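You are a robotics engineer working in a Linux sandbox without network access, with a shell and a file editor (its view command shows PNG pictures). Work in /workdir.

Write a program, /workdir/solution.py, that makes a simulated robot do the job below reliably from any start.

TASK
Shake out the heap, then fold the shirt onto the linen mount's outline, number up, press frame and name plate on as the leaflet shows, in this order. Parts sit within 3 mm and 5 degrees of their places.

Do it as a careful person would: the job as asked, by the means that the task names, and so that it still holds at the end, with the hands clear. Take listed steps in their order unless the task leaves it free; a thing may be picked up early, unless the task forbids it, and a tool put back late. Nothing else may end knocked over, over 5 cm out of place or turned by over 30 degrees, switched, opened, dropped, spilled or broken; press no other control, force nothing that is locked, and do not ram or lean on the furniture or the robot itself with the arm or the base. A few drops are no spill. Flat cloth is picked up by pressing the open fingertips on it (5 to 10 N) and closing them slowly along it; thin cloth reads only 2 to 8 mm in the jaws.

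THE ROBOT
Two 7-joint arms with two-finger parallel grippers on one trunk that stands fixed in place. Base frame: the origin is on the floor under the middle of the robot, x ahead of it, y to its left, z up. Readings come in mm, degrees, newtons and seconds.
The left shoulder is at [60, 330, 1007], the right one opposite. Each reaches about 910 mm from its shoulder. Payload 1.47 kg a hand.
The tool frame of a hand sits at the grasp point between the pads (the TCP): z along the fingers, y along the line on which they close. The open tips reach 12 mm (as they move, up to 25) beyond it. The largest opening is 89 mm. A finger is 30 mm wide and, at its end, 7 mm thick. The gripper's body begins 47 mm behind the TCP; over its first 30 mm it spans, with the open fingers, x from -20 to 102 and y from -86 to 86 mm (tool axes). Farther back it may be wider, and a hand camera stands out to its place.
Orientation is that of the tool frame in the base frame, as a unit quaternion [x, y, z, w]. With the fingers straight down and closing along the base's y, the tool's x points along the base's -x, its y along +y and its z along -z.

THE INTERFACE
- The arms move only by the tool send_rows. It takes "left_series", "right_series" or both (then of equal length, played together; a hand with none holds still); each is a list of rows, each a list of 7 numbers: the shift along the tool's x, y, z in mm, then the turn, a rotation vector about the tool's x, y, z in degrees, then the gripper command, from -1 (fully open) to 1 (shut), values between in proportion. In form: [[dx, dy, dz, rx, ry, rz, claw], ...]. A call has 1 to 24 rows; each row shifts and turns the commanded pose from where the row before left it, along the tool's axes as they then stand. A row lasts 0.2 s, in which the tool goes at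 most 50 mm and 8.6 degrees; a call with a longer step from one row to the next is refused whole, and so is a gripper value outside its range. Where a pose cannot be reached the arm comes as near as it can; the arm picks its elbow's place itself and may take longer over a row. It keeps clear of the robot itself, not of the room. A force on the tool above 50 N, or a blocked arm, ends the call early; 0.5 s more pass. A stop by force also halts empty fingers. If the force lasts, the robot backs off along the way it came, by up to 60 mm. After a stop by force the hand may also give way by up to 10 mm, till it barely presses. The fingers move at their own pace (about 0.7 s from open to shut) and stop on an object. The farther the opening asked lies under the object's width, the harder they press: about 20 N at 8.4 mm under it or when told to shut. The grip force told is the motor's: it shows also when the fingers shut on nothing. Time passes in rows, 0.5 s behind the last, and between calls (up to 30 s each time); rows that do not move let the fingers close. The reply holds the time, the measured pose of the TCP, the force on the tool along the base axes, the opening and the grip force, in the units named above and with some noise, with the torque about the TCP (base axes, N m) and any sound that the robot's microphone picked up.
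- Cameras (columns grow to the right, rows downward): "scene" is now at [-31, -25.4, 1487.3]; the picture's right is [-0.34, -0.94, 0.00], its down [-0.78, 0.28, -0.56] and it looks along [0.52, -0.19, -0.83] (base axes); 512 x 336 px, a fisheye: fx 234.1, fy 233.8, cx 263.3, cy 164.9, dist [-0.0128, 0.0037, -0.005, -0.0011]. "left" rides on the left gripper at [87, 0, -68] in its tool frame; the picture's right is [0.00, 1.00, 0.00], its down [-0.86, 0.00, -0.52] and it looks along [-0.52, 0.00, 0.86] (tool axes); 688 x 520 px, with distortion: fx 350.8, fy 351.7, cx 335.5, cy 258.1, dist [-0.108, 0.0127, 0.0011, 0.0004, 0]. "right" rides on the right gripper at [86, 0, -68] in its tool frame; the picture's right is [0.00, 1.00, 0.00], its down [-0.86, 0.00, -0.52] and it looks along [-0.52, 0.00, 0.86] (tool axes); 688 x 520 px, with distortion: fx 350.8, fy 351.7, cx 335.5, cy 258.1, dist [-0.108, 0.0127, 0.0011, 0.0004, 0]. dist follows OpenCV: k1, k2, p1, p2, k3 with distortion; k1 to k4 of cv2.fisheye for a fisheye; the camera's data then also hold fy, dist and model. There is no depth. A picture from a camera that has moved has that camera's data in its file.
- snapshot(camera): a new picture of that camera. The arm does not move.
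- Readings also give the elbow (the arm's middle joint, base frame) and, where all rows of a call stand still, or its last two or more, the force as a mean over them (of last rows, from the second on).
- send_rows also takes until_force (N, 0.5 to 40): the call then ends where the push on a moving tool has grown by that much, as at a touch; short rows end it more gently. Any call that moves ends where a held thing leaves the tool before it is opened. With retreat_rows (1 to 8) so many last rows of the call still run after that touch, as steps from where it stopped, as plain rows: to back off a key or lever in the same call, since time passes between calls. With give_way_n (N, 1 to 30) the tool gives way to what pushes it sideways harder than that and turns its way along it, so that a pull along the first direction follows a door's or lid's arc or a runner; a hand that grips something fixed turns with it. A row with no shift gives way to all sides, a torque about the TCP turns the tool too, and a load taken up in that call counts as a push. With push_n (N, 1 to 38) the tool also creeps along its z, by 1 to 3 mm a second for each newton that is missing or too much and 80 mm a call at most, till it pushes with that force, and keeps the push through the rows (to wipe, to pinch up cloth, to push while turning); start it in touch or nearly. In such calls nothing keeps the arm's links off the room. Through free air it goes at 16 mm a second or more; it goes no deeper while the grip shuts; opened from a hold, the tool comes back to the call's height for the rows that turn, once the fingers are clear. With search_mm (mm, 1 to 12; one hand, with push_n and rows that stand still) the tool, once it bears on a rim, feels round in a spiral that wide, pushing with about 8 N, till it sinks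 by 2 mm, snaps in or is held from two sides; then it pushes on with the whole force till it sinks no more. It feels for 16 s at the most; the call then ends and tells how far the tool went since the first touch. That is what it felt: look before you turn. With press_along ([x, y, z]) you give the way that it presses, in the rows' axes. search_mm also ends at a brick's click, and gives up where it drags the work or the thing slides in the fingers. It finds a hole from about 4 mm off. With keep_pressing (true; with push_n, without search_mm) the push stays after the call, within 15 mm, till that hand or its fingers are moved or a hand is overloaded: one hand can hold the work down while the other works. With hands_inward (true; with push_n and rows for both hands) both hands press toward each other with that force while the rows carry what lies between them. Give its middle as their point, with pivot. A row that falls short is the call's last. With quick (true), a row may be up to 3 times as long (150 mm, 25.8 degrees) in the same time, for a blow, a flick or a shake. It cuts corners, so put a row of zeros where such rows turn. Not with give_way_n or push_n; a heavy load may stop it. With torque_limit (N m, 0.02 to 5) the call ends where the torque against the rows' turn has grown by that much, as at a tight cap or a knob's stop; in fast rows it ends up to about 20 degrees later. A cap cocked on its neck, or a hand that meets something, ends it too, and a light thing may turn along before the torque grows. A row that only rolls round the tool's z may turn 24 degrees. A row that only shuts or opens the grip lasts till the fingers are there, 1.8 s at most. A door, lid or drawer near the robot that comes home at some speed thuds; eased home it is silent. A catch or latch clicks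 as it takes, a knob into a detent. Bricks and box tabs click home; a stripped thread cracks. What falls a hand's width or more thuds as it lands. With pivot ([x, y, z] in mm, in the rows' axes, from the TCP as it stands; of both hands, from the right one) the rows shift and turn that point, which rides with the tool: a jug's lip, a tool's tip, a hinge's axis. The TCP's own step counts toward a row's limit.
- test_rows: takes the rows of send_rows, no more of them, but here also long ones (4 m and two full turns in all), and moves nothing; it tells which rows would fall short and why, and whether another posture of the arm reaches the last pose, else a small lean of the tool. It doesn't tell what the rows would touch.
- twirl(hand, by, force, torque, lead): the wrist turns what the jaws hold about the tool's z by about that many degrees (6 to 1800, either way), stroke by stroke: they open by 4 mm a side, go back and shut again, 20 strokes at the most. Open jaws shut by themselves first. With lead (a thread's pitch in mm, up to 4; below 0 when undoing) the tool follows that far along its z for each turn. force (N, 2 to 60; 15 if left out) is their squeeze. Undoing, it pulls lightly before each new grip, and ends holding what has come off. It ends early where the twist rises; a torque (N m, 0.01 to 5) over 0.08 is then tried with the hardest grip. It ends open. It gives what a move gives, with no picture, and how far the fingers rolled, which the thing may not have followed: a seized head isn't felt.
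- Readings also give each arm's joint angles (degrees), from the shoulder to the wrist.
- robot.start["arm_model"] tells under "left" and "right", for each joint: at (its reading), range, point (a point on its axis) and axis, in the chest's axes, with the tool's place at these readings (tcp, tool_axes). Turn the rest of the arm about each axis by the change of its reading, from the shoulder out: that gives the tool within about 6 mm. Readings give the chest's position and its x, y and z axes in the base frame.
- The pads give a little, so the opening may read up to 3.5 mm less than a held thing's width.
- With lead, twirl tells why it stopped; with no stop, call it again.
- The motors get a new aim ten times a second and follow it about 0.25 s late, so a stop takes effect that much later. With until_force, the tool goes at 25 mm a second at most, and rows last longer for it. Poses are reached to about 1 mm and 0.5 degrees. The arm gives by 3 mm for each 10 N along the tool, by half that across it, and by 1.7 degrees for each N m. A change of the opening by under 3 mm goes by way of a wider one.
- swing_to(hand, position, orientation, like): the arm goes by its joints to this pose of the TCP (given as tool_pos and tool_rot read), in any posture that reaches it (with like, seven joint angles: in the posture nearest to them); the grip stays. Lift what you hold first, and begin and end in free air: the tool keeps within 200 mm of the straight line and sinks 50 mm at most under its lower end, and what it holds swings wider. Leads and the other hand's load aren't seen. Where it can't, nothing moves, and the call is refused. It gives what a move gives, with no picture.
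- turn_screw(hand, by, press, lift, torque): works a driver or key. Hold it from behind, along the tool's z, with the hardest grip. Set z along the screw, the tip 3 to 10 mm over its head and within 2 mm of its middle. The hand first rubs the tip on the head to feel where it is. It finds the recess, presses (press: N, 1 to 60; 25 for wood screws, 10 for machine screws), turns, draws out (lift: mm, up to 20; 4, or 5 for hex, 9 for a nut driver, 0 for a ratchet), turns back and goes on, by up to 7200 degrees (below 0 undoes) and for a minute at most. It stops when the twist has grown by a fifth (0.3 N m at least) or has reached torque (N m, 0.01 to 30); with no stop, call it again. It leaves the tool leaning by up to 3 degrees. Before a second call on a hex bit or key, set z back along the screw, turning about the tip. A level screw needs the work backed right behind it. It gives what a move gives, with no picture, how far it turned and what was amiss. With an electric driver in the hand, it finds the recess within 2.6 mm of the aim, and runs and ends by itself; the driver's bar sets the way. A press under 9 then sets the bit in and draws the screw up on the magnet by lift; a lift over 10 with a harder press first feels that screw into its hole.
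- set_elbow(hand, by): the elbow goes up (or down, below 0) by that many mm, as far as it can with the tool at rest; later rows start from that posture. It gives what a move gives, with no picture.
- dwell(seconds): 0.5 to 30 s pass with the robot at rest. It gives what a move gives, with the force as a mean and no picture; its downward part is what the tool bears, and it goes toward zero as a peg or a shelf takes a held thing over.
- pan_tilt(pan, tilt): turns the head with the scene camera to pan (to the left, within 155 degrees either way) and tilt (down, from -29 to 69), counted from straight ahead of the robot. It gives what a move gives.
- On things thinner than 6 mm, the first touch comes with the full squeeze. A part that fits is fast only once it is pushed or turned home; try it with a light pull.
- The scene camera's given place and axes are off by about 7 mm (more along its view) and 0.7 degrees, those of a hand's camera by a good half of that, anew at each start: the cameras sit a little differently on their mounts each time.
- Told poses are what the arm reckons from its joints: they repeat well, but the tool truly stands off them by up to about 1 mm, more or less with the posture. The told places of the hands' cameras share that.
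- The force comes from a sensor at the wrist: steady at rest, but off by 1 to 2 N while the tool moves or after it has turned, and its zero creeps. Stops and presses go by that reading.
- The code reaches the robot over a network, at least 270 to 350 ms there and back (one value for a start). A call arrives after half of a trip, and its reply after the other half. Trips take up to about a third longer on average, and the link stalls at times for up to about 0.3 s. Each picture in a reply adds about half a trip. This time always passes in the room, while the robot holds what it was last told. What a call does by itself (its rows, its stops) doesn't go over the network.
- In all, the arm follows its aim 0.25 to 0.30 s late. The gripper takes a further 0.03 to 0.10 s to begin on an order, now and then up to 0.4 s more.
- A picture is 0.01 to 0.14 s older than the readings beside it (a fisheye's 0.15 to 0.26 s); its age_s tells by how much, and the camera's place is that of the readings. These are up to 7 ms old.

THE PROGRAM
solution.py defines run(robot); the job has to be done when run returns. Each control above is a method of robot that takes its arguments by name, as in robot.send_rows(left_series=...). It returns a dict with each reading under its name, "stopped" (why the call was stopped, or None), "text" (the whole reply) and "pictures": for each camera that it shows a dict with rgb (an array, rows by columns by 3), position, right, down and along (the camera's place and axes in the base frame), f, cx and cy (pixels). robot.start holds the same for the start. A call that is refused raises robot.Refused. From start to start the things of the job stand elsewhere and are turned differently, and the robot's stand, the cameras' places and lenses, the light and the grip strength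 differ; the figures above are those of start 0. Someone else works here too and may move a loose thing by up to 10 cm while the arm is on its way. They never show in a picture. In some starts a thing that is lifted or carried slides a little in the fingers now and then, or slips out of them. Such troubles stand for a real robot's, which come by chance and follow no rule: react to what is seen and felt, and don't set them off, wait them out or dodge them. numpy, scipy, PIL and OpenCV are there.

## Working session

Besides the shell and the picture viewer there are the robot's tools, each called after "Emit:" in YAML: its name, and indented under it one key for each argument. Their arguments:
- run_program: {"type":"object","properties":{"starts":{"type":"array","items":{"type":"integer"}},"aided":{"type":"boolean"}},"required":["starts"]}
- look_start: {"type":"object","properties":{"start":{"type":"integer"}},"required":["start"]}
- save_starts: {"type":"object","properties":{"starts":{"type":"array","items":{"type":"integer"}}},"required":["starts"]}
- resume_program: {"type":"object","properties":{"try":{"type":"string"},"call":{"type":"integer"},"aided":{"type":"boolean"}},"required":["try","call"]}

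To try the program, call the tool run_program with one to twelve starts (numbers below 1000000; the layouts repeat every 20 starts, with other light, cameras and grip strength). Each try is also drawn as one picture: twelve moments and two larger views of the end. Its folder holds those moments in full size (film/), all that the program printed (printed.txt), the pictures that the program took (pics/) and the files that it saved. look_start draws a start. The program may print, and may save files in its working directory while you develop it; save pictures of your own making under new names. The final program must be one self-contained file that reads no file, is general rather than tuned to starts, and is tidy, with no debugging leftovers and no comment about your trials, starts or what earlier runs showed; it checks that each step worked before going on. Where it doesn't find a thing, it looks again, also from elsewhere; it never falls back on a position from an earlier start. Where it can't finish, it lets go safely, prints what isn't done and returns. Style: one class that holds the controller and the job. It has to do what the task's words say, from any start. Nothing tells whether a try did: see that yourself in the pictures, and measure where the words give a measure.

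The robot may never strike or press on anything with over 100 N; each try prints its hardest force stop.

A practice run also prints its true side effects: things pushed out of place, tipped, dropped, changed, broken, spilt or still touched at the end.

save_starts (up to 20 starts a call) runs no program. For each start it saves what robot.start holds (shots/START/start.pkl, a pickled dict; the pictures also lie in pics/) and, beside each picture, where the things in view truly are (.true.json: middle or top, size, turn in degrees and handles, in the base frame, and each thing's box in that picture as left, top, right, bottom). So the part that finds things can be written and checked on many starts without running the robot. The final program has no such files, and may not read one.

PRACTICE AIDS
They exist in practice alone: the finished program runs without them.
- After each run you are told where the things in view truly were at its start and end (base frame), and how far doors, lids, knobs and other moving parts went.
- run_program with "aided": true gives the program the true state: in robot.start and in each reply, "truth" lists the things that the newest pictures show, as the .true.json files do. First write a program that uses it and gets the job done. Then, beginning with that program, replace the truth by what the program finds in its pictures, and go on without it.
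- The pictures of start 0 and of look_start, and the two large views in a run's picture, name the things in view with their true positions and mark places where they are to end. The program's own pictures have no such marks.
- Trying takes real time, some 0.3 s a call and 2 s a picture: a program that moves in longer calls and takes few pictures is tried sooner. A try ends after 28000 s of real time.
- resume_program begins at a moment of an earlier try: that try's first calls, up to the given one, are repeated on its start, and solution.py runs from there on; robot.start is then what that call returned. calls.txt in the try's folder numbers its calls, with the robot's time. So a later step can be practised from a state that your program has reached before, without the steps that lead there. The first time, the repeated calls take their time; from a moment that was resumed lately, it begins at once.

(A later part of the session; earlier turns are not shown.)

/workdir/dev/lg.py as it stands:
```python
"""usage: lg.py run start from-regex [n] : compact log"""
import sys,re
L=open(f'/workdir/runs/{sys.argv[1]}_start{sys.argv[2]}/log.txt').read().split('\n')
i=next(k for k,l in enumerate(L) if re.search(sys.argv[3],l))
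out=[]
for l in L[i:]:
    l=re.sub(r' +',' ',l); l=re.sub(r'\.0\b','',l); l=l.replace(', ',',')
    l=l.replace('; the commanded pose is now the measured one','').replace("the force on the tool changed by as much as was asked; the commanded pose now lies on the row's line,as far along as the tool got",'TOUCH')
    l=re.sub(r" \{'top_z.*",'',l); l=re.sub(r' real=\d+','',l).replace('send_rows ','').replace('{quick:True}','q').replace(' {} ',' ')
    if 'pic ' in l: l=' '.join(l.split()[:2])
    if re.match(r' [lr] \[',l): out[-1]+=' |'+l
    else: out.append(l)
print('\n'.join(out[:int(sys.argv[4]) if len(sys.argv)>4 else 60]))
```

```bash
cd /workdir; ls runs/014_start40 | head -20; ls pics | head; cat shots/0/*.true.json shots/0/pics/*.true.json 2>/dev/null | head -c 4000
```

```text
calls.txt
film
film.png
log.txt
p007_calibrate_l.pkl
p007_calibrate_l.png
p009_calibrate_l.pkl
p009_calibrate_l.png
p011_calibrate_l.pkl
p011_calibrate_l.png
p013_calibrate_l.pkl
p013_calibrate_l.png
p016_calibrate_r.pkl
p016_calibrate_r.png
p018_calibrate_r.pkl
p018_calibrate_r.png
p020_calibrate_r.pkl
p020_calibrate_r.png
p022_calibrate_r.pkl
p022_calibrate_r.png
{"time_s": 0.0, "things": [{"name": "blue team shirt", "centre": [399.0, -93.0, 770.0], "corners": [[291.0, -92.0, 751.0], [439.0, -207.0, 748.0], [495.0, -137.0, 742.0], [385.0, -5.0, 749.0]], "top_z": 838.0, "own_corners": [[329.0, -101.0, 742.0], [383.0, -95.0, 741.0], [435.0, -195.0, 741.0], [339.0, -18.0, 741.0]], "lies_open": 0.2, "neck": [484.0, -119.0, 744.0], "box": [119, -39, 330, 185]}, {"name": "glazed box frame", "centre": [412.0, -461.0, 787.0], "size": [252.0, 292.0, 72.0], "yaw": -92.0, "tilt": 0, "foot_top_z": [751.0, 823.0], "box": [-38, 18, 65, 276]}, {"name": "name plate", "centre": [238.0, -453.0, 757.0], "size":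 [66.0, 16.0, 12.0], "yaw": -92.0, "tilt": 0, "foot_top_z": [751.0, 763.0]}, {"name": "linen mount", "centre": [380.0, 249.0, 759.0], "size": [252.0, 292.0, 15.0], "yaw": -90.0, "tilt": 0, "foot_top_z": [752.0, 767.0], "box": [441, -36, 710, 217]}, {"name": "mounting pad", "centre": [380.0, 249.0, 749.0], "size": [272.0, 312.0, 18.0], "yaw": -90.0, "tilt": 0, "foot_top_z": [740.0, 758.0], "box": [429, -37, 710, 223]}, {"name": "box frame board", "centre": [381.0, -460.0, 748.0], "size": [255.0, 325.0, 17.0], "yaw": -92.0, "tilt": 0, "foot_top_z": [740.0, 757.0], "box": [-38, -3, 69, 233]}]}{"time_s": 0.0, "things": [{"name": "blue team shirt", "centre": [399.0, -93.0, 770.0], "corners": [[291.0, -92.0, 751.0], [439.0, -207.0, 748.0], [495.0, -137.0, 742.0], [385.0, -5.0, 749.0]], "top_z": 838.0, "own_corners": [[329.0, -101.0, 742.0], [383.0, -95.0, 741.0], [435.0, -195.0, 741.0], [339.0, -18.0, 741.0]], "lies_open": 0.2, "neck": [484.0, -119.0, 744.0], "box": [596, 320, 710, 451]}, {"name": "glazed box frame", "centre": [412.0, -461.0, 787.0], "size": [252.0, 292.0, 72.0], "yaw": -92.0, "tilt": 0, "foot_top_z": [751.0, 823.0], "box": [357, 309, 605, 494]}, {"name": "name plate", "centre": [238.0, -453.0, 757.0], "size": [66.0, 16.0, 12.0], "yaw": -92.0, "tilt": 0, "foot_top_z": [751.0, 763.0], "box": [456, 293, 515, 309]}, {"name": "linen mount", "centre": [380.0, 249.0, 759.0], "size": [252.0, 292.0, 15.0], "yaw": -90.0, "tilt": 0, "foot_top_z": [752.0, 767.0]}, {"name": "mounting pad", "centre": [380.0, 249.0, 749.0], "size": [272.0, 312.0, 18.0], "yaw": -90.0, "tilt": 0, "foot_top_z": [740.0, 758.0]}, {"name": "box frame board", "centre": [381.0, -460.0, 748.0], "size": [255.0, 325.0, 17.0], "yaw": -92.0, "tilt": 0, "foot_top_z": [740.0, 757.0], "box": [357, 274, 585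, 445]}]}{"time_s": 0.0, "things": [{"name": "blue team shirt", "centre": [399.0, -93.0, 770.0], "corners": [[291.0, -92.0, 751.0], [439.0, -207.0, 748.0], [495.0, -137.0, 742.0], [385.0, -5.0, 749.0]], "top_z": 838.0, "own_corners": [[329.0, -101.0, 742.0], [383.0, -95.0, 741.0], [435.0, -195.0, 741.0], [339.0, -18.0, 741.0]], "lies_open": 0.2, "neck": [484.0, -119.0, 744.0], "box": [217, 152, 267, 206]}, {"name": "glazed box frame", "centre": [412.0, -461.0, 787.0], "size": [252.0, 292.0, 72.0], "yaw": -92.0, "tilt": 0, "foot_top_z": [751.0, 823.0], "box": [285, 106, 355, 187]}, {"name": "name plate", "centre": [238.0, -453.0, 757.0], "size": [66.0, 16.0, 12.0], "yaw": -92.0, "tilt": 0, "foot_top_z": [751.0, 763.0]}, {"name": "linen mount", "centre": [380.0, 249.0, 759.0], "size": [252.0, 292.0, 15.0], "yaw": -90.0, "tilt": 0, "foot_top_z": [752.0, 767.0], "box": [122, 165, 195, 260]}, {"name": "mounting pad", "centre": [380.0, 249.0, 749.0], "size": [272.0, 312.0, 18.0], "yaw": -90.0, "tilt": 0, "foot_top_z": [740.0, 758.0], "box": [120, 164, 199, 264]}, {"name": "box frame board", "centre": [381.0, -460.0, 748.0], "size": [255.0, 325.0, 17.0], "yaw": -92.0, "tilt": 0, "foot_top_z": [740.0, 757.0], "box": [286, 122, 342, 201]}]}
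```

View /workdir/start0/pics/000_scene.png

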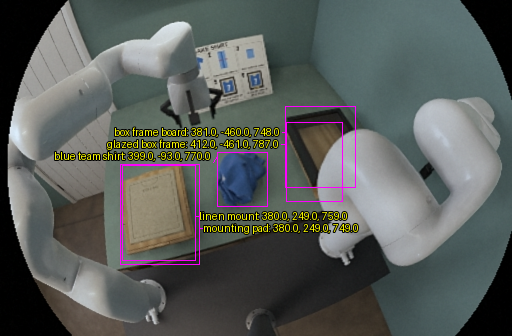

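```bash
cd /workdir; grep -n -i "pop\|snap" runs/013_start*/log.txt runs/014_start*/log.txt runs/00[78]*/log.txt | sed 's/ \+/ /g' | cut -c1-260
```

```text
runs/013_start0/log.txt:387: TEXT heard: snap | stopped in row 11 (right hand): the force on the tool changed by as much as was asked; the commanded pose now lies on the row's line, as far along as the tool got
runs/013_start0/log.txt:505: TEXT heard: snap, pop | stopped in row 8 (left hand): the force on the tool changed by as much as was asked; the commanded pose now lies on the row's line, as far along as the tool got
runs/013_start1/log.txt:240: TEXT heard: snap
runs/013_start1/log.txt:358: TEXT heard: snap, pop | stopped in row 8 (left hand): the force on the tool changed by as much as was asked; the commanded pose now lies on the row's line, as far along as the tool got
runs/013_start11/log.txt:145: TEXT heard: snap | stopped in row 11 (left hand): the force on the tool changed by as much as was asked; the commanded pose now lies on the row's line, as far along as the tool got
runs/013_start11/log.txt:263: TEXT heard: snap, pop | stopped in row 9 (left hand): the force on the tool changed by as much as was asked; the commanded pose now lies on the row's line, as far along as the tool got
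runs/013_start13/log.txt:158: TEXT heard: snap
runs/013_start13/log.txt:218: TEXT the right tool went since the first touch: [-2.7, 0.8, -7.9] | heard: snap | stopped in row 3 (right hand): it sank and bears again, or is held from two sides; the commanded pose is now the measured one
runs/013_start16/log.txt:408: TEXT heard: snap | stops so far: 2
runs/013_start19/log.txt:147: TEXT heard: snap | stopped in row 11 (left hand): the force on the tool changed by as much as was asked; the commanded pose now lies on the row's line, as far along as the tool got
runs/013_start19/log.txt:220: TEXT the right tool went since the first touch: [-3.9, -1.8, -5.8] | heard: pop | stopped in row 3 (right hand): it sank and bears again, or is held from two sides; the commanded pose is now the measured one
runs/013_start19/log.txt:225: TEXT heard: snap
runs/013_start2/log.txt:389: TEXT heard: snap
runs/013_start36/log.txt:160: TEXT heard: snap
runs/013_start36/log.txt:220: TEXT the left tool went since the first touch: [-1.3, 2.3, -5.8] | heard: snap | stopped in row 3 (left hand): it sank and bears again, or is held from two sides; the commanded pose is now the measured one
runs/013_start5/log.txt:297: TEXT heard: snap | stopped in row 11 (left hand): the force on the tool changed by as much as was asked; the commanded pose now lies on the row's line, as far along as the tool got
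runs/013_start5/log.txt:357: TEXT the right tool went since the first touch: [-4.4, -1.6, -5.5] | heard: snap | stopped in row 3 (right hand): it sank and bears again, or is held from two sides; the commanded pose is now the measured one
runs/013_start6/log.txt:147: TEXT heard: snap | stopped in row 11 (left hand): the force on the tool changed by as much as was asked; the commanded pose now lies on the row's line, as far along as the tool got
runs/013_start6/log.txt:207: TEXT the right tool went since the first touch: [-0.7, -2.9, -5.4] | heard: snap | stopped in row 3 (right hand): it sank and bears again, or is held from two sides; the commanded pose is now the measured one
runs/013_start7/log.txt:297: TEXT heard: snap | stopped in row 11 (left hand): the force on the tool changed by as much as was asked; the commanded pose now lies on the row's line, as far along as the tool got
runs/013_start9/log.txt:290: TEXT heard: snap
runs/013_start9/log.txt:408: TEXT heard: snap, pop | stopped in row 9 (left hand): the force on the tool changed by as much as was asked; the commanded pose now lies on the row's line, as far along as the tool got
runs/014_start40/log.txt:599: TEXT heard: snap | stopped in row 11 (left hand): the force on the tool changed by as much as was asked; the commanded pose now lies on the row's line, as far along as the tool got
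runs/014_start40/log.txt:677: TEXT the right tool went since the first touch: [-0.5, 0.8, -0.4] | heard: pop | stopped in row 3 (right hand): it sank and bears again, or is held from two sides; the commanded pose is now the measured one
runs/014_start40/log.txt:752: TEXT heard: snap | stopped in row 13 (left hand): the force on the tool changed by as much as was asked; the commanded pose now lies on the row's line, as far along as the tool got
runs/014_start40/log.txt:773: TEXT the left tool went since the first touch: [-0.9, 0.5, -3.7] | heard: snap | stopped in row 3 (left hand): it sank and bears again, or is held from two sides; the commanded pose is now the measured one
runs/014_start41/log.txt:482: TEXT heard: snap
runs/014_start41/log.txt:560: TEXT the right tool went since the first touch: [-4.2, 1.3, -5.8] | heard: snap, pop | stopped in row 3 (right hand): it sank and bears again, or is held from two sides; the commanded pose is now the measured one
runs/014_start42/log.txt:528: TEXT heard: snap | stopped in row 11 (right hand): the force on the tool changed by as much as was asked; the commanded pose now lies on the row's line, as far along as the tool got
runs/014_start42/log.txt:604: TEXT the right tool went since the first touch: [-2.7, -0.1, -5.6] | heard: snap | stopped in row 3 (right hand): it sank and bears again, or is held from two sides; the commanded pose is now the measured one
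runs/014_start56/log.txt:566: TEXT heard: snap | stopped in row 11 (left hand): the force on the tool changed by as much as was asked; the commanded pose now lies on the row's line, as far along as the tool got
runs/014_start56/log.txt:642: TEXT the left tool went since the first touch: [-0.2, 0.1, -0.9] | heard: snap | stopped in row 3 (left hand): it sank and bears again, or is held from two sides; the commanded pose is now the measured one
runs/014_start59/log.txt:649: TEXT heard: snap
runs/007_start16/log.txt:30: heard: snap | stopped in row 10 (left hand): the force on the tool changed by as much as was asked; the commanded pose now lies on the row's line, as far along as the tool got
runs/008_start11/log.txt:62: heard: snap
runs/008_start11/log.txt:91: the right tool went since the first touch: [-0.3, -3.2, -5.5] | heard: snap, pop | stopped in row 3 (right hand): it sank and bears again, or is held from two sides; the commanded pose is now the measured one
runs/008_start16/log.txt:19: heard: snap | stopped in row 10 (left hand): the force on the tool changed by as much as was asked; the commanded pose now lies on the row's line, as far along as the tool got
runs/008_start16/log.txt:53: heard: snap, pop | stopped in row 9 (left hand): the force on the tool changed by as much as was asked; the commanded pose now lies on the row's line, as far along as the tool got
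runs/008_start9/log.txt:51: heard: snap
runs/008_start9/log.txt:85: heard: snap, pop | stopped in row 10 (right hand): the force on the tool changed by as much as was asked; the commanded pose now lies on the row's line, as far along as the tool got
```

```bash
cd /workdir; python3 dev/lg.py 014 41 "> seat_frame" 75 | cut -c1-260
```

```text
 > seat_frame({left:[-60,116.5],right:[60,-116.5]},{left:846,right:846}) 
 #166 4 t=458.2 | l [314,364,863] h1 l0 r0 e[-3.8,-0.6,-2.7] F[-2.6,3.1,-2.3] g18.1/28 q[18,-40,-28,166,-22,52,10] el[-77,399,1262] | r [439,132,864] h1 l0 r0 e[-1.7,-1.4,-2.2] F[2.3,-2.8,-3.1] g18.1/28 q[38,31,16,93,-10,57,56] el[206,-200,1231]
 #167 11 {until_force:6} t=461.3 | l [319,365,848] h1 l0 r0 e[0.8,0.3,3.5] F[-1.9,2.8,-1.3] g18.1/28 q[18,-35,-29,166,-22,48,10] el[-57,396,1273] | r [442,132,848] h1 l0 r0 e[1,-1.1,3.5] F[1.2,-1.2,-2.6] g18.1/28 q[38,33,16,93,-10,56,56] el[211,-196,1226]
 TEXT stopped in row 11 (left hand): TOUCH
 #168 5 {push_n:12} t=463.2 | l [319,365,846] h0 l0 r-0 e[0,-0.2,-1.8] F[-10.1,4.8,12.8] g18.1/28 q[18,-35,-29,166,-22,47,10] el[-55,395,1274] | r [442,132,846] h0 l0 r-0 e[0.5,0,-1.3] F[-4.2,-8,12.6] g18.1/28 q[38,33,15,93,-10,55,56] el[211,-195,1225]
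 TEXT heard: snap
 > open_up((left,right)) 
 > find_frame() 
 > locate((frame,(291,251),<lambda>,16,0.1),92,([379.2,248.9,0.7],(400,248.9),(400,73.9),(400,-101.1),(400,-276.1),(400,-451.1),(400,-626.1))) 
 #169 7 t=465.9 | l [318,365,965] h0 l0 r-0 e[-0.5,0.3,-5.1] F[0,0.2,-0.1] g45.1/0 q[19,-47,-22,153,-16,73,10] el[-105,408,1242] | r [441,133,961] h0 l0 r-0 e[-0.8,0.6,-8.8] F[-0.6,0,-0.1] g44.8/0 q[38,27,17,83,-8,71,54] el[191,-210,1246]
 #170 swing_to 0 {hand:right} t=468.2 | r [399,-456,1120] h0 l0 r-0 e[-43.2,-587.6,149.8] F[0.4,-0.2,1.1] g44.8/0 q[-22,-22,1,113,1,88,69] el[6,-307,1299]
 #171 2 t=469.5 | r [401,-454,1120] h-90 l0 r0 e[1.3,0.8,-0.3] F[0.2,-0.4,0.7] g88.8/0 q[-22,-21,2,113,0,88,70] el[7,-307,1299]
 #172 swing_to 0 {hand:left} t=471.1 | l [317,248,1141] h0 l0 r-0 e[-1.3,-116.4,170.9] F[0.3,-1.1,-0.5] g45.1/0 q[23,-53,1,134,-7,82,23] el[-126,408,1226]
 #173 2 t=472.4 | l [318,250,1140] h0 l-18 r0 e[0.1,0.9,-0.1] F[0.3,-1,-0.4] g88.8/0 q[23,-53,0,134,-7,82,23] el[-126,407,1226]
pic p174_find_frame_l
 true glazed box frame [381,249,796] 0 0 [760,832]
 true name plate [240,-470,757] 0 0 [751,763]
 true box frame board [383,-471,748] 0 0 [740,757]
 true linen mount [381,249,759] 0 0 [752,767]
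 < locate = ([379.9,248,1],94.9)
RESULT None
 > fit_plate() 
 > find_plate() 
 #175 swing_to 0 {hand:left} t=476.5 | l [400,346,1120] h0 l-18 r0 e[82.8,95.9,-20.3] F[1.6,-2,1.1] g88.8/0 q[-5,-25,2,116,1,90,87] el[-17,321,1294]
 #176 swing_to 0 {hand:right} t=479 | r [300,-457,959] h-90 l0 r0 e[-101.6,-3.1,-160.9] F[1,-0.7,2.5] g88.8/0 q[-47,-29,24,142,0,79,140] el[7,-241,1286]
pic p177_find_plate_r
 true glazed box frame [381,249,796] 0 0 [760,832]
 true name plate [240,-470,757] 0 0 [751,763]
 true box frame board [383,-471,748] 0 0 [740,757]
 true linen mount [381,249,759] 0 0 [752,767]
 < find_plate = 751
 > pick_plate(right,751) 
 #178 swing_to 0 {hand:right} t=483 | r [400,-455,1120] h-168 l-18 r-0 e[99.9,2.2,161.2] F[0.4,-0.2,0.4] g88.8/0 q[-22,-22,2,113,1,88,69] el[6,-306,1299]
 #179 swing_to 0 {hand:right} t=488.2 | r [241,-470,940] h-90 l0 r-0 e[-158.9,-14.9,-180] F[1,-0.3,1] g88.8/0 q[-24,-31,-28,148,6,82,-138] el[-52,-308,1282]
 #180 2 t=489.5 | r [240,-470,939] h90 l-30 r0 e[-0.2,-0,-0.7] F[1,0,1] g44/0 q[-24,-30,-29,148,6,82,-138] el[-50,-310,1283]
 #181 5 t=491.4 | r [240,-469,840] h90 l-30 r0 e[-0.1,0.3,0.1] F[0.6,0,0.8] g44/0 q[-20,-18,-34,156,9,63,-147] el[2,-340,1299]
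 > see_plate(right,763,25) 
pic p182_see_plate_r
 true glazed box frame [381,249,796] 0 0 [760,832]
 true name plate [240,-470,757] 0 0 [751,763]
 true box frame board [383,-471,748] 0 0 [740,757]
 true linen mount [381,249,759] 0 0 [752,767]
 < see_plate = [239.5,-469,-0]
 #183 4 t=494.7 | r [240,-470,800] h90 l-30 r0 e[0,-0.6,-0.1] F[0.7,-0.1,1] g35.6/0 q[-18,-10,-36,158,15,55,-154] el[41,-357,1303]
 #184 13 {until_force:2.5} t=497.4 | r [240,-469,780] h90 l-30 r0 e[0.8,0.3,18.1] F[-0.4,-0.4,1.3] g35.6/0 q[-16,-5,-37,158,19,52,-157] el[68,-365,1302]
 TEXT stopped in row 9 (right hand): TOUCH
 #185 10 t=501 | r [240,-469,785] h90 l-30 r-0 e[-0.4,-0.1,-0.5] F[-0.2,-0.3,-0.2] g17.3/28 q[-17,-6,-37,158,18,53,-156] el[60,-363,1303]
 #186 10 t=504.5 | r [240,-469,787] h90 l-30 r-0 e[-0.2,-0.1,0.4] F[0.1,-0.1,-0.2] g15.9/28 q[-17,-7,-36,158,17,53,-155] el[59,-362,1303]
 #187 4 t=506.2 | r [240,-468,799] h90 l-30 r-0 e[0,0.2,0.4] F[0.3,-0.3,-0.9] g15.9/28 q[-18,-10,-36,158,15,55,-153] el[43,-357,1303]
 #188 24 t=511.9 | r [290,74,875] h91 l-30 r0 e[-3.4,0,-1.5] F[-0.2,0.2,-0.7] g15.9/28 q[41,-3,19,145,54,20,-80] el[74,-296,1302]
 #189 6 t=514 | r [291,245,875] h91 l-30 r0 e[-2.3,-0.7,-2.1] F[0.3,-0.7,-0.6] g15.9/28 q[54,22,15,116,24,17,-47] el[142,-197,1261]
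 > seat_plate(right,[242.9,245.7,1]) 
 #190 6 t=516.1 | r [240,245,877] h91 l-30 r0 e[-3,-0.8,-1.9] F[0.3,-0.1,-0.6] g15.9/28 q[58,18,14,121,23,14,-41] el[122,-203,1269]
 > see_plate(right,856,20) 
pic p191_see_plate_r
 true glazed box frame [381,249,796] 0 0 [760,832]
 true name plate [240,244,847] 1 1 [841,852]
 true linen mount [381,249,759] 0 0 [752,767]
 < see_plate = [239.6,244.8,1.3]
 #192 5 t=519.1 | r [246,247,869] h91 l-30 r0 e[-0.6,0.5,-0.6] F[-0.2,0,-0.6] g15.9/28 q[58,20,15,120,24,13,-42] el[128,-198,1265]
 #193 3 {push_n:12,search_mm:5,press_along:(-0.5,-0,0.9)} t=527.5 | r [243,249,862] h91 l-30 r0 e[-3.1,1.9,-6.9] F[0,-0.3,0] g15.9/27 q[58,21,15,121,22,11,-41] el[128,-194,1263]
 TEXT the right tool went since the first touch: [-4.2,1.3,-5.8] | heard: snap,pop | stopped in row 3 (right hand): it sank and bears again,or is held from two sides
 #194 9 t=532 | r [243,248,878] h91 l-30 r1 e[0,-0.1,0.2] F[0,-0.1,-0.1] g0/21 q[58,19,15,121,22,13,-40] el[124,-202,1268]
 #195 5 t=533.9 | r [242,248,924] h91 l-30 r1 e[-0.6,-0.1,0.2] F[-0.2,-0.2,-0.1] g59.9/0 q[59,14,13,119,19,20,-36] el[111,-221,1279]
 > see_plate(right,838,20) 
pic p196_see_plate_r
 true glazed box frame [380,249,796] 0 0 [760,832]
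 true name plate [243,248,832] 0 0 [827,838]
 true linen mount [380,249,759] 0 0 [752,767]
 < see_plate = [242.4,248.9,0.5]
 > open_up((right)) 
 #197 5 t=537 | r [243,248,969] h91 l-30 r1 e[-0.1,-1,-0.7] F[0,-0.1,0] g44.8/0 q[59,10,13,117,17,26,-33] el[102,-240,1288]
 #198 swing_to 0 {hand:right} t=540.1 | r [399,-455,1120] h91 l-30 r1 e[156,-704,150.1] F[-0.6,0.2,-0.5] g44.8/0 q[-21,-22,0,113,0,88,70] el[4,-308,1299]
 #199 2 t=541.4 | r [401,-454,1120] h-90 l0 r0 e[1.3,0.8,-0.3] F[-0.7,-0.2,-0.8] g88.8/0 q[-21,-21,1,113,0,88,70] el[7,-309,1299]
RESULT None
```

```bash
cd /workdir; sed -n 208,236p runs/013_start19/log.txt | sed 's/ \+/ /g' | cut -c1-240; echo ------; sed -n 488,520p runs/013_start0/log.txt | sed 's/ \+/ /g' | cut -c1-240
```

```text
 #64 send_rows 5 {} t=163.7 real=401
 r [244, 150, 878] h90 l-30 r0 e[-0.4, 0.0, -0.2] F[0.1, 0.2, -0.6] g16.0/28 q[161, -84, -84, 133, -95, 64, 28] el[352, -375, 1044]
 > see_plate(right,858.5,20) 
 pic p065_see_plate_r [[732, 207, 741], [703, 165, 756], [643, 231, 741], [719, 160, 741], [662, 147, 741]] {'top_z': 831.0, 'lies_open': 0.16}
 true glazed box frame [380.0, 149.0, 796.0] 0.0 0 [760.0, 832.0]
 true name plate [244.0, 151.0, 849.0] 0.0 1 [843.0, 855.0]
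 true linen mount [380.0, 149.0, 759.0] 0.0 0 [752.0, 767.0]
 < see_plate = [242.8, 150.0, -0.0]
 #66 send_rows 5 {} t=166.7 real=406
 r [247, 150, 867] h90 l-30 r0 e[0.4, 0.3, 0.6] F[0.2, 0.2, 0.4] g16.0/28 q[161, -84, -85, 133, -96, 63, 28] el[352, -374, 1042]
 #67 send_rows 3 {push_n:12,search_mm:5,press_along:(-0.5,0.0,0.9)} t=174.7 real=418
 r [243, 148, 861] h90 l-30 r0 e[-3.6, -1.9, -5.3] F[0.5, 0.8, 0.9] g16.0/28 q[160, -83, -87, 134, -97, 60, 29] el[351, -378, 1045]
 TEXT the right tool went since the first touch: [-3.9, -1.8, -5.8] | heard: pop | stopped in row 3 (right hand): it sank and bears again, or is held from two sides; the commanded pose is now the measured one
 #68 send_rows 9 {} t=178.5 real=423
 r [243, 147, 877] h90 l-30 r0 e[0.4, -0.3, -0.2] F[0.0, 0.3, 0.1] g0.0/23 q[160, -82, -84, 134, -95, 61, 29] el[350, -379, 1052]
 #69 send_rows 9 {until_force:15} t=181.2 real=425
 r [242, 148, 867] h90 l-30 r0 e[-0.3, 0.3, 7.5] F[0.0, -2.8, 11.8] g0.0/22 q[160, -82, -86, 134, -96, 60, 29] el[351, -379, 1050]
 TEXT heard: snap
 #70 send_rows 1 {} t=182.3 real=427
 r [242, 148, 867] h90 l-31 r0 e[0.0, -0.1, -7.8] F[0.3, -0.5, 0.9] g0.0/22 q[160, -83, -86, 134, -96, 61, 29] el[351, -378, 1047]
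 #71 send_rows 5 {} t=184.2 real=429
 r [242, 149, 920] h90 l-31 r0 e[-0.3, 0.7, 0.6] F[0.0, -0.1, -0.2] g60.5/0 q[161, -80, -78, 132, -89, 65, 27] el[348, -377, 1066]
 > see_plate(right,838.0,20) 
 pic p072_see_plate_r [[732, 207, 741], [703, 165, 756], [643, 231, 741], [719, 160, 741], [662, 147, 741]] {'top_z': 831.0, 'lies_open': 0.16}
 true glazed box frame [380.0, 149.0, 796.0] 0.0 0 [760.0, 832.0]
 true name plate [243.0, 149.0, 832.0] 0.0 0 [827.0, 838.0]
 true linen mount [380.0, 149.0, 759.0] 0.0 0 [752.0, 767.0]
 < see_plate = [241.4, 150.1, -0.3]
 > open_up((right)) 
------
 l [243, 250, 878] h-90 l-30 r0 e[0.6, -0.3, -0.2] F[0.3, 0.1, -0.6] g16.0/20 q[32, -79, -56, 178, -27, 67, -68] el[-156, 517, 1090]
 > see_plate(left,858.5,20) 
 pic p134_see_plate_l [[617, 239, 746], [662, 257, 774], [707, 208, 741], [624, 263, 741], [694, 260, 742]] {'top_z': 832.0, 'lies_open': 0.16}
 true glazed box frame [380.0, 250.0, 796.0] 0.0 0 [760.0, 832.0]
 true name plate [243.0, 248.0, 852.0] 0.0 0 [846.0, 858.0]
 true linen mount [380.0, 250.0, 759.0] 0.0 0 [752.0, 767.0]
 true box frame board [390.0, -420.0, 748.0] -12.0 0 [740.0, 757.0]
 < see_plate = [242.1, 248.6, -0.4]
 #135 send_rows 5 {} t=392.2 real=647
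 l [243, 252, 867] h-89 l-30 r0 e[-0.4, -0.0, 0.1] F[0.1, 0.2, -0.4] g16.0/20 q[30, -79, -58, 180, -30, 66, -68] el[-163, 509, 1089]
 #136 send_rows 3 {push_n:12,search_mm:5,press_along:(-0.5,0.0,0.9)} t=400.2 real=656
 l [240, 251, 860] h-89 l-30 r0 e[-3.0, -1.1, -6.9] F[0.1, -0.8, 0.7] g17.9/20 q[28, -78, -59, 181, -31, 65, -70] el[-166, 503, 1093]
 TEXT the left tool went since the first touch: [-2.5, -0.9, -1.5] | stopped in row 3 (left hand): it sank and bears again, or is held from two sides; the commanded pose is now the measured one
 #137 send_rows 9 {} t=403.4 real=659
 l [240, 251, 876] h-90 l-30 r-0 e[-0.4, 0.5, -0.1] F[-0.1, 0.0, 0.1] g0.0/16 q[30, -81, -56, 179, -28, 68, -68] el[-166, 508, 1082]
 #138 send_rows 9 {until_force:15} t=406.1 real=661
 l [241, 251, 867] h-90 l-30 r-0 e[0.6, 0.3, 9.1] F[-0.5, 0.0, 1.6] g0.0/16 q[29, -79, -57, 180, -29, 66, -70] el[-165, 506, 1091]
 TEXT heard: snap, pop | stopped in row 8 (left hand): the force on the tool changed by as much as was asked; the commanded pose now lies on the row's line, as far along as the tool got
 #139 send_rows 1 {} t=407.1 real=662
 l [241, 250, 875] h-90 l-30 r-0 e[0.1, -0.9, -0.2] F[-0.2, -0.1, -0.2] g0.0/16 q[30, -80, -56, 179, -28, 67, -68] el[-165, 508, 1085]
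 #140 send_rows 5 {} t=409.0 real=663
 l [241, 251, 920] h-90 l-30 r-0 e[0.0, 0.4, -0.1] F[0.3, 0.1, 0.0] g60.5/0 q[35, -84, -47, 173, -20, 74, -64] el[-155, 525, 1073]
 > see_plate(left,838.0,20) 
 pic p141_see_plate_l [[617, 239, 746], [662, 257, 774], [707, 208, 741], [624, 263, 741], [694, 260, 742]] {'top_z': 832.0, 'lies_open': 0.16}
 true glazed box frame [378.0, 249.0, 796.0] 0.0 0 [760.0, 832.0]
 true name plate [241.0, 248.0, 832.0] 1.0 0 [827.0, 838.0]
 true linen mount [378.0, 249.0, 759.0] 0.0 0 [752.0, 767.0]
 true box frame board [390.0, -420.0, 748.0] -12.0 0 [740.0, 757.0]
 < see_plate = [239.6, 249.3, 0.7]
 > open_up((left)) 
 > park() 
 #142 send_rows 16 {quick:True} t=414.4 real=668
 l [400, 353, 1120] h90 l0 r0 e[-0.5, 0.6, -0.1] F[-0.1, 0.2, 0.3] g88.3/0 q[-16, -26, 9, 116, 4, 90, 82] el[-15, 299, 1293]
```

```bash
cd /workdir; sed -n 592,604p runs/014_start40/log.txt | sed 's/ \+/ /g' | cut -c1-200; echo ...; sed -n 662,790p runs/014_start40/log.txt | sed 's/ \+/ /g' | sed 's/ q\[.*//' | grep -v "linen mount\|frame board" | cut -c1-200
```

```text
 > seat_frame({left:[-60.0, 116.5],right:[60.0, -116.5]},{left:846.0,right:846.0}) 
 #204 send_rows 4 {} t=556.8 real=4096
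 l [322, 367, 865] h-0 l0 r0 e[1.2, 0.8, -1.4] F[0.7, 2.6, -1.9] g17.9/24 q[15, -37, -25, 165, -19, 51, 7] el[-67, 387, 1270]
 r [442, 133, 865] h-0 l0 r0 e[1.6, 0.0, -1.4] F[-0.8, -2.7, -2.6] g17.9/24 q[37, 32, 16, 91, -10, 58, 56] el[209, -199, 1229]
 #205 send_rows 11 {until_force:6} t=560.2 real=4142
 l [322, 366, 846] h-0 l0 r0 e[0.5, -0.0, 2.2] F[1.3, 0.3, -2.2] g17.9/24 q[15, -34, -26, 166, -20, 46, 7] el[-53, 384, 1277]
 r [442, 132, 846] h-0 l0 r0 e[0.8, -0.7, 2.5] F[-0.7, -3.8, -3.2] g17.9/24 q[37, 33, 16, 93, -10, 56, 57] el[212, -196, 1225]
 TEXT heard: snap | stopped in row 11 (left hand): the force on the tool changed by as much as was asked; the commanded pose now lies on the row's line, as far along as the tool got
 > open_up((left,right)) 
 > find_frame() 
 > locate((frame,(291.0,251.0),<lambda>,16.0,0.1),92.0,([381.0, 249.6, -0.0],(400,249.6),(400,74.6),(400,-100.4),(400,-275.4),(400,-450.4),(400,-625.4))) 
 #206 send_rows 7 {} t=562.8 real=4155
 l [320, 365, 970] h0 l0 r0 e[-1.3, -0.9, -0.4] F[0.4, 0.2, 0.2] g44.8/0 q[15, -46, -19, 152, -14, 73, 6] el[-103, 392, 1248]
...
 #226 send_rows 5 {} t=611.9 real=4225
 r [297, 248, 879] h90 l-30 r0 e[3.8, -0.9, 2.1] F[0.1, 0.1, -0.6] g16.0/24
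 > seat_plate(right,[243.6, 248.7, 0.2]) 
 #227 send_rows 6 {} t=613.9 real=4228
 r [246, 248, 881] h90 l-30 r0 e[2.7, -1.2, 2.0] F[0.1, 0.0, -0.5] g16.0/24
 > see_plate(right,856.0,20) 
 pic p228_see_plate_r [[472, 309, 782], [463, 224, 793], [422, 268, 792], [430, 278, 795], [471, 226, 787]] {'top_z': 807.0, 'lies_open': 0.29}
 true glazed box frame [379.0, 249.0, 797.0] 0.0 0 [761.0, 833.0]
 true name plate [248.0, 251.0, 851.0] 0.0 1 [845.0, 857.0]
 < see_plate = [247.5, 248.0, -0.0]
 #229 send_rows 5 {} t=616.9 real=4234
 r [240, 250, 869] h91 l-30 r0 e[0.2, 0.2, 0.2] F[-0.1, -0.1, -0.3] g16.0/24
 #230 send_rows 3 {push_n:12,search_mm:5,press_along:(-0.5,-0.0,0.9)} t=618.9 real=4255
 r [240, 251, 868] h91 l-30 r0 e[0.1, 1.1, -1.7] F[0.0, -0.5, 0.4] g16.0/24
 TEXT the right tool went since the first touch: [-0.5, 0.8, -0.4] | heard: pop | stopped in row 3 (right hand): it sank and bears again, or is held from two sides; the commanded pose is now the measu
 #231 send_rows 5 {} t=620.8 real=4262
 r [243, 249, 879] h90 l-30 r0 e[-0.5, 0.2, 0.3] F[0.0, 0.1, -0.5] g16.0/24
 > see_plate(right,856.0,20) 
 pic p232_see_plate_r [[472, 310, 781], [463, 224, 792], [422, 269, 791], [430, 278, 795], [471, 226, 787]] {'top_z': 807.0, 'lies_open': 0.29}
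 true glazed box frame [380.0, 249.0, 796.0] 0.0 0 [760.0, 832.0]
 true name plate [244.0, 252.0, 849.0] 0.0 1 [843.0, 855.0]
 < see_plate = [244.0, 249.3, 0.4]
 #233 send_rows 4 {} t=623.5 real=4269
 r [244, 248, 869] h90 l-30 r0 e[0.7, 0.0, -0.6] F[0.4, 0.1, 0.2] g16.0/24
 #234 send_rows 3 {push_n:12,search_mm:5,press_along:(-0.5,0.0,0.9)} t=625.7 real=4302
 r [242, 249, 869] h90 l-30 r0 e[-0.6, 0.5, -0.4] F[0.0, -0.3, 0.2] g16.0/24
 TEXT the right tool went since the first touch: [-0.9, 0.4, 0.0] | stopped in row 3 (right hand): it sank and bears again, or is held from two sides; the commanded pose is now the measured one
 #235 send_rows 5 {} t=627.5 real=4312
 r [244, 249, 878] h90 l-30 r0 e[0.2, 0.5, -0.5] F[0.0, -0.2, -0.7] g16.0/24
 > see_plate(right,856.0,20) 
 pic p236_see_plate_r [[472, 311, 781], [463, 225, 792], [422, 269, 791], [431, 279, 795], [471, 227, 786]] {'top_z': 807.0, 'lies_open': 0.29}
 true glazed box frame [380.0, 249.0, 796.0] 0.0 0 [760.0, 832.0]
 true name plate [245.0, 253.0, 847.0] 0.0 0 [842.0, 853.0]
 < see_plate = [244.9, 249.4, 0.2]
 #237 send_rows 4 {} t=630.2 real=4319
 r [243, 248, 869] h90 l-30 r0 e[0.5, 0.1, 0.2] F[0.0, 0.0, -0.3] g16.0/24
 #238 send_rows 3 {push_n:12,search_mm:5,press_along:(-0.5,0.0,0.9)} t=632.2 real=4340
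 r [242, 248, 868] h90 l-30 r0 e[-0.5, 0.2, -0.7] F[-0.1, -0.7, 0.6] g16.0/24
 TEXT the right tool went since the first touch: [-0.3, -0.2, 0.0] | stopped in row 3 (right hand): it sank and bears again, or is held from two sides; the commanded pose is now the measured one
 #239 send_rows 7 {} t=634.4 real=4350
 r [304, 249, 878] h90 l-30 r0 e[0.2, 0.3, -0.6] F[-0.2, 0.0, -0.4] g16.0/24
 ! seat_plate: the name plate's pins do not find their holes
 ! fit_plate: the name plate's pins do not find their holes
 > set_down() 
 #240 send_rows 22 {until_force:5} t=636.6 real=4370
 r [304, 250, 857] h90 l-30 r0 e[-0.1, 0.5, 109.1] F[0.1, -0.2, 0.4] g16.0/24
 TEXT stopped in row 6 (right hand): the force on the tool changed by as much as was asked; the commanded pose now lies on the row's line, as far along as the tool got
 > open_up((left,right)) 
 #241 send_rows 7 {} t=640.0 real=4376
 l [400, 352, 1120] h90 l0 r0 e[0.0, -0.1, 0.0] F[-0.1, -0.5, 0.2] g45.1/0
 r [304, 250, 970] h90 l-30 r0 e[0.3, 0.2, -0.2] F[0.0, -0.1, 0.2] g44.8/0
 #242 send_rows 2 {} t=641.2 real=4377
 l [400, 352, 1120] h90 l0 r0 e[-0.1, 0.2, -0.1] F[0.2, -0.4, 0.4] g88.8/0
 #243 swing_to 0 {hand:right} t=644.5 real=4382
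 r [399, -449, 1120] h90 l-30 r0 e[95.7, -698.4, 149.8] F[-0.1, 0.1, 0.2] g44.8/0
 #244 send_rows 2 {} t=645.8 real=4383
 r [400, -449, 1120] h-90 l0 r0 e[0.3, -0.1, 0.4] F[-0.1, 0.0, 0.2] g88.8/0
 > fit_plate() 
 > find_plate() 
 #245 swing_to 0 {hand:left} t=647.9 real=4387
 l [260, 189, 1040] h90 l0 r0 e[-139.8, -162.2, -79.8] F[0.2, -0.8, 1.1] g88.8/0
 pic p246_find_plate_l [[472, 311, 781], [463, 225, 792], [422, 270, 791], [431, 280, 795], [471, 226, 786]] {'top_z': 807.0, 'lies_open': 0.29}
 true glazed box frame [380.0, 249.0, 796.0] 0.0 0 [760.0, 832.0]
 true name plate [305.0, 253.0, 826.0] 0.0 0 [820.0, 832.0]
 < find_plate = 832.0
 > pick_plate(left,832.0) 
 #247 swing_to 0 {hand:left} t=652.5 real=4396
 l [400, 350, 1120] h106 l-18 r0 e[139.8, 161.1, 80.2] F[-0.2, -0.3, 0.0] g88.8/0
 #248 swing_to 0 {hand:left} t=657.5 real=4404
 l [304, 253, 1020] h90 l0 r0 e[-95.7, -97.3, -100.2] F[0.2, 0.3, -0.2] g88.8/0
 #249 send_rows 2 {} t=658.8 real=4406
 l [304, 253, 1021] h-93 l-30 r0 e[0.2, -0.5, 0.7] F[0.5, 0.3, -0.2] g44.0/0
 #250 send_rows 5 {} t=661.4 real=4409
 l [304, 255, 920] h-93 l-30 r0 e[0.2, 1.3, -0.4] F[0.0, 0.4, -0.2] g44.0/0
 > see_plate(left,844.0,25) 
 pic p251_see_plate_l [[472, 311, 781], [463, 225, 792], [422, 270, 791], [431, 280, 795], [471, 226, 786]] {'top_z': 807.0, 'lies_open': 0.29}
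 true glazed box frame [380.0, 249.0, 796.0] 0.0 0 [760.0, 832.0]
 true name plate [305.0, 253.0, 826.0] 0.0 0 [820.0, 832.0]
 < see_plate = [305.8, 254.7, -0.3]
 #252 send_rows 4 {} t=664.6 real=4417
 l [305, 254, 880] h-90 l-30 r0 e[-1.0, -0.3, -0.2] F[0.1, 0.4, 0.0] g36.4/0
 #253 send_rows 13 {until_force:2.5} t=668.1 real=4433
 l [306, 256, 849] h-90 l-30 r0 e[0.4, 1.0, 6.4] F[-0.2, 0.4, 0.9] g36.4/0
 TEXT heard: snap | stopped in row 13 (left hand): the force on the tool changed by as much as was asked; the commanded pose now lies on the row's line, as far along as the tool got
 #254 send_rows 10 {} t=671.7 real=4438
 l [306, 255, 855] h-90 l-30 r0 e[0.0, -0.5, 0.3] F[0.2, 0.0, -0.4] g16.0/24
 #255 send_rows 4 {} t=673.4 real=4440
 l [307, 256, 867] h-90 l-30 r0 e[0.4, 0.6, -0.5] F[0.3, 0.1, -0.7] g16.0/24
 #256 send_rows 2 {} t=674.6 real=4442
 l [293, 249, 877] h-90 l-30 r0 e[-0.5, -0.0, -0.1] F[-0.1, -0.1, -0.4] g16.0/24
 > seat_plate(left,[243.6, 248.7, 0.2]) 
 #257 send_rows 6 {} t=676.6 real=4444
 l [244, 248, 879] h-90 l-30 r0 e[0.3, -1.0, -0.1] F[0.3, 0.1, -0.6] g16.0/24
 > see_plate(left,856.0,20) 
 pic p258_see_plate_l [[472, 311, 781], [463, 225, 792], [422, 270, 791], [430, 280, 795], [471, 227, 786]] {'top_z': 807.0, 'lies_open': 0.29}
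 true glazed box frame [379.0, 250.0, 796.0] 0.0 0 [760.0, 832.0]
 true name plate [244.0, 247.0, 850.0] 0.0 2 [843.0, 856.0]
 < see_plate = [244.4, 247.4, 0.2]
 #259 send_rows 4 {} t=679.3 real=4449
 l [242, 251, 870] h-90 l-30 r0 e[-0.5, 0.8, 0.7] F[-0.1, 0.1, -0.5] g16.0/24
 #260 send_rows 3 {push_n:12,search_mm:5,press_along:(-0.5,0.0,0.9)} t=682.2 real=4453
 l [242, 251, 861] h-90 l-30 r0 e[-0.6, 0.9, -8.0] F[1.0, -0.4, -0.2] g16.0/24
 TEXT the left tool went since the first touch: [-0.9, 0.5, -3.7] | heard: snap | stopped in row 3 (left hand): it sank and bears again, or is held from two sides; the commanded pose is now the measur
 #261 send_rows 9 {} t=686.2 real=4457
 l [242, 251, 877] h-90 l-30 r-0 e[-0.5, 0.0, -0.4] F[0.0, -0.3, -0.1] g0.0/20
 #262 send_rows 5 {} t=688.0 real=4458
 l [243, 251, 923] h-90 l-30 r-0 e[0.6, 0.2, 0.5] F[0.0, 0.0, -0.3] g60.5/0
 > see_plate(left,838.0,20) 
 pic p263_see_plate_l [[472, 311, 781], [463, 225, 792], [422, 270, 791], [430, 280, 795], [471, 227, 786]] {'top_z': 807.0, 'lies_open': 0.29}
 true glazed box frame [380.0, 250.0, 796.0] 0.0 0 [760.0, 832.0]
 true name plate [242.0, 250.0, 832.0] 0.0 0 [827.0, 838.0]
 < see_plate = [243.0, 249.7, -0.2]
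 > open_up((left)) 
 #264 send_rows 5 {} t=691.0 real=4463
 l [242, 251, 970] h-90 l-30 r-0 e[-0.6, 0.2, -0.2] F[0.2, -0.1, -0.1] g45.1/0
 #265 swing_to 0 {hand:left} t=696.0 real=4467
 l [400, 352, 1120] h-90 l-30 r-0 e[158.0, 100.7, 149.7] F[-0.2, -1.2, 0.0] g45.1/0
 #266 send_rows 2 {} t=697.2 real=4468
```

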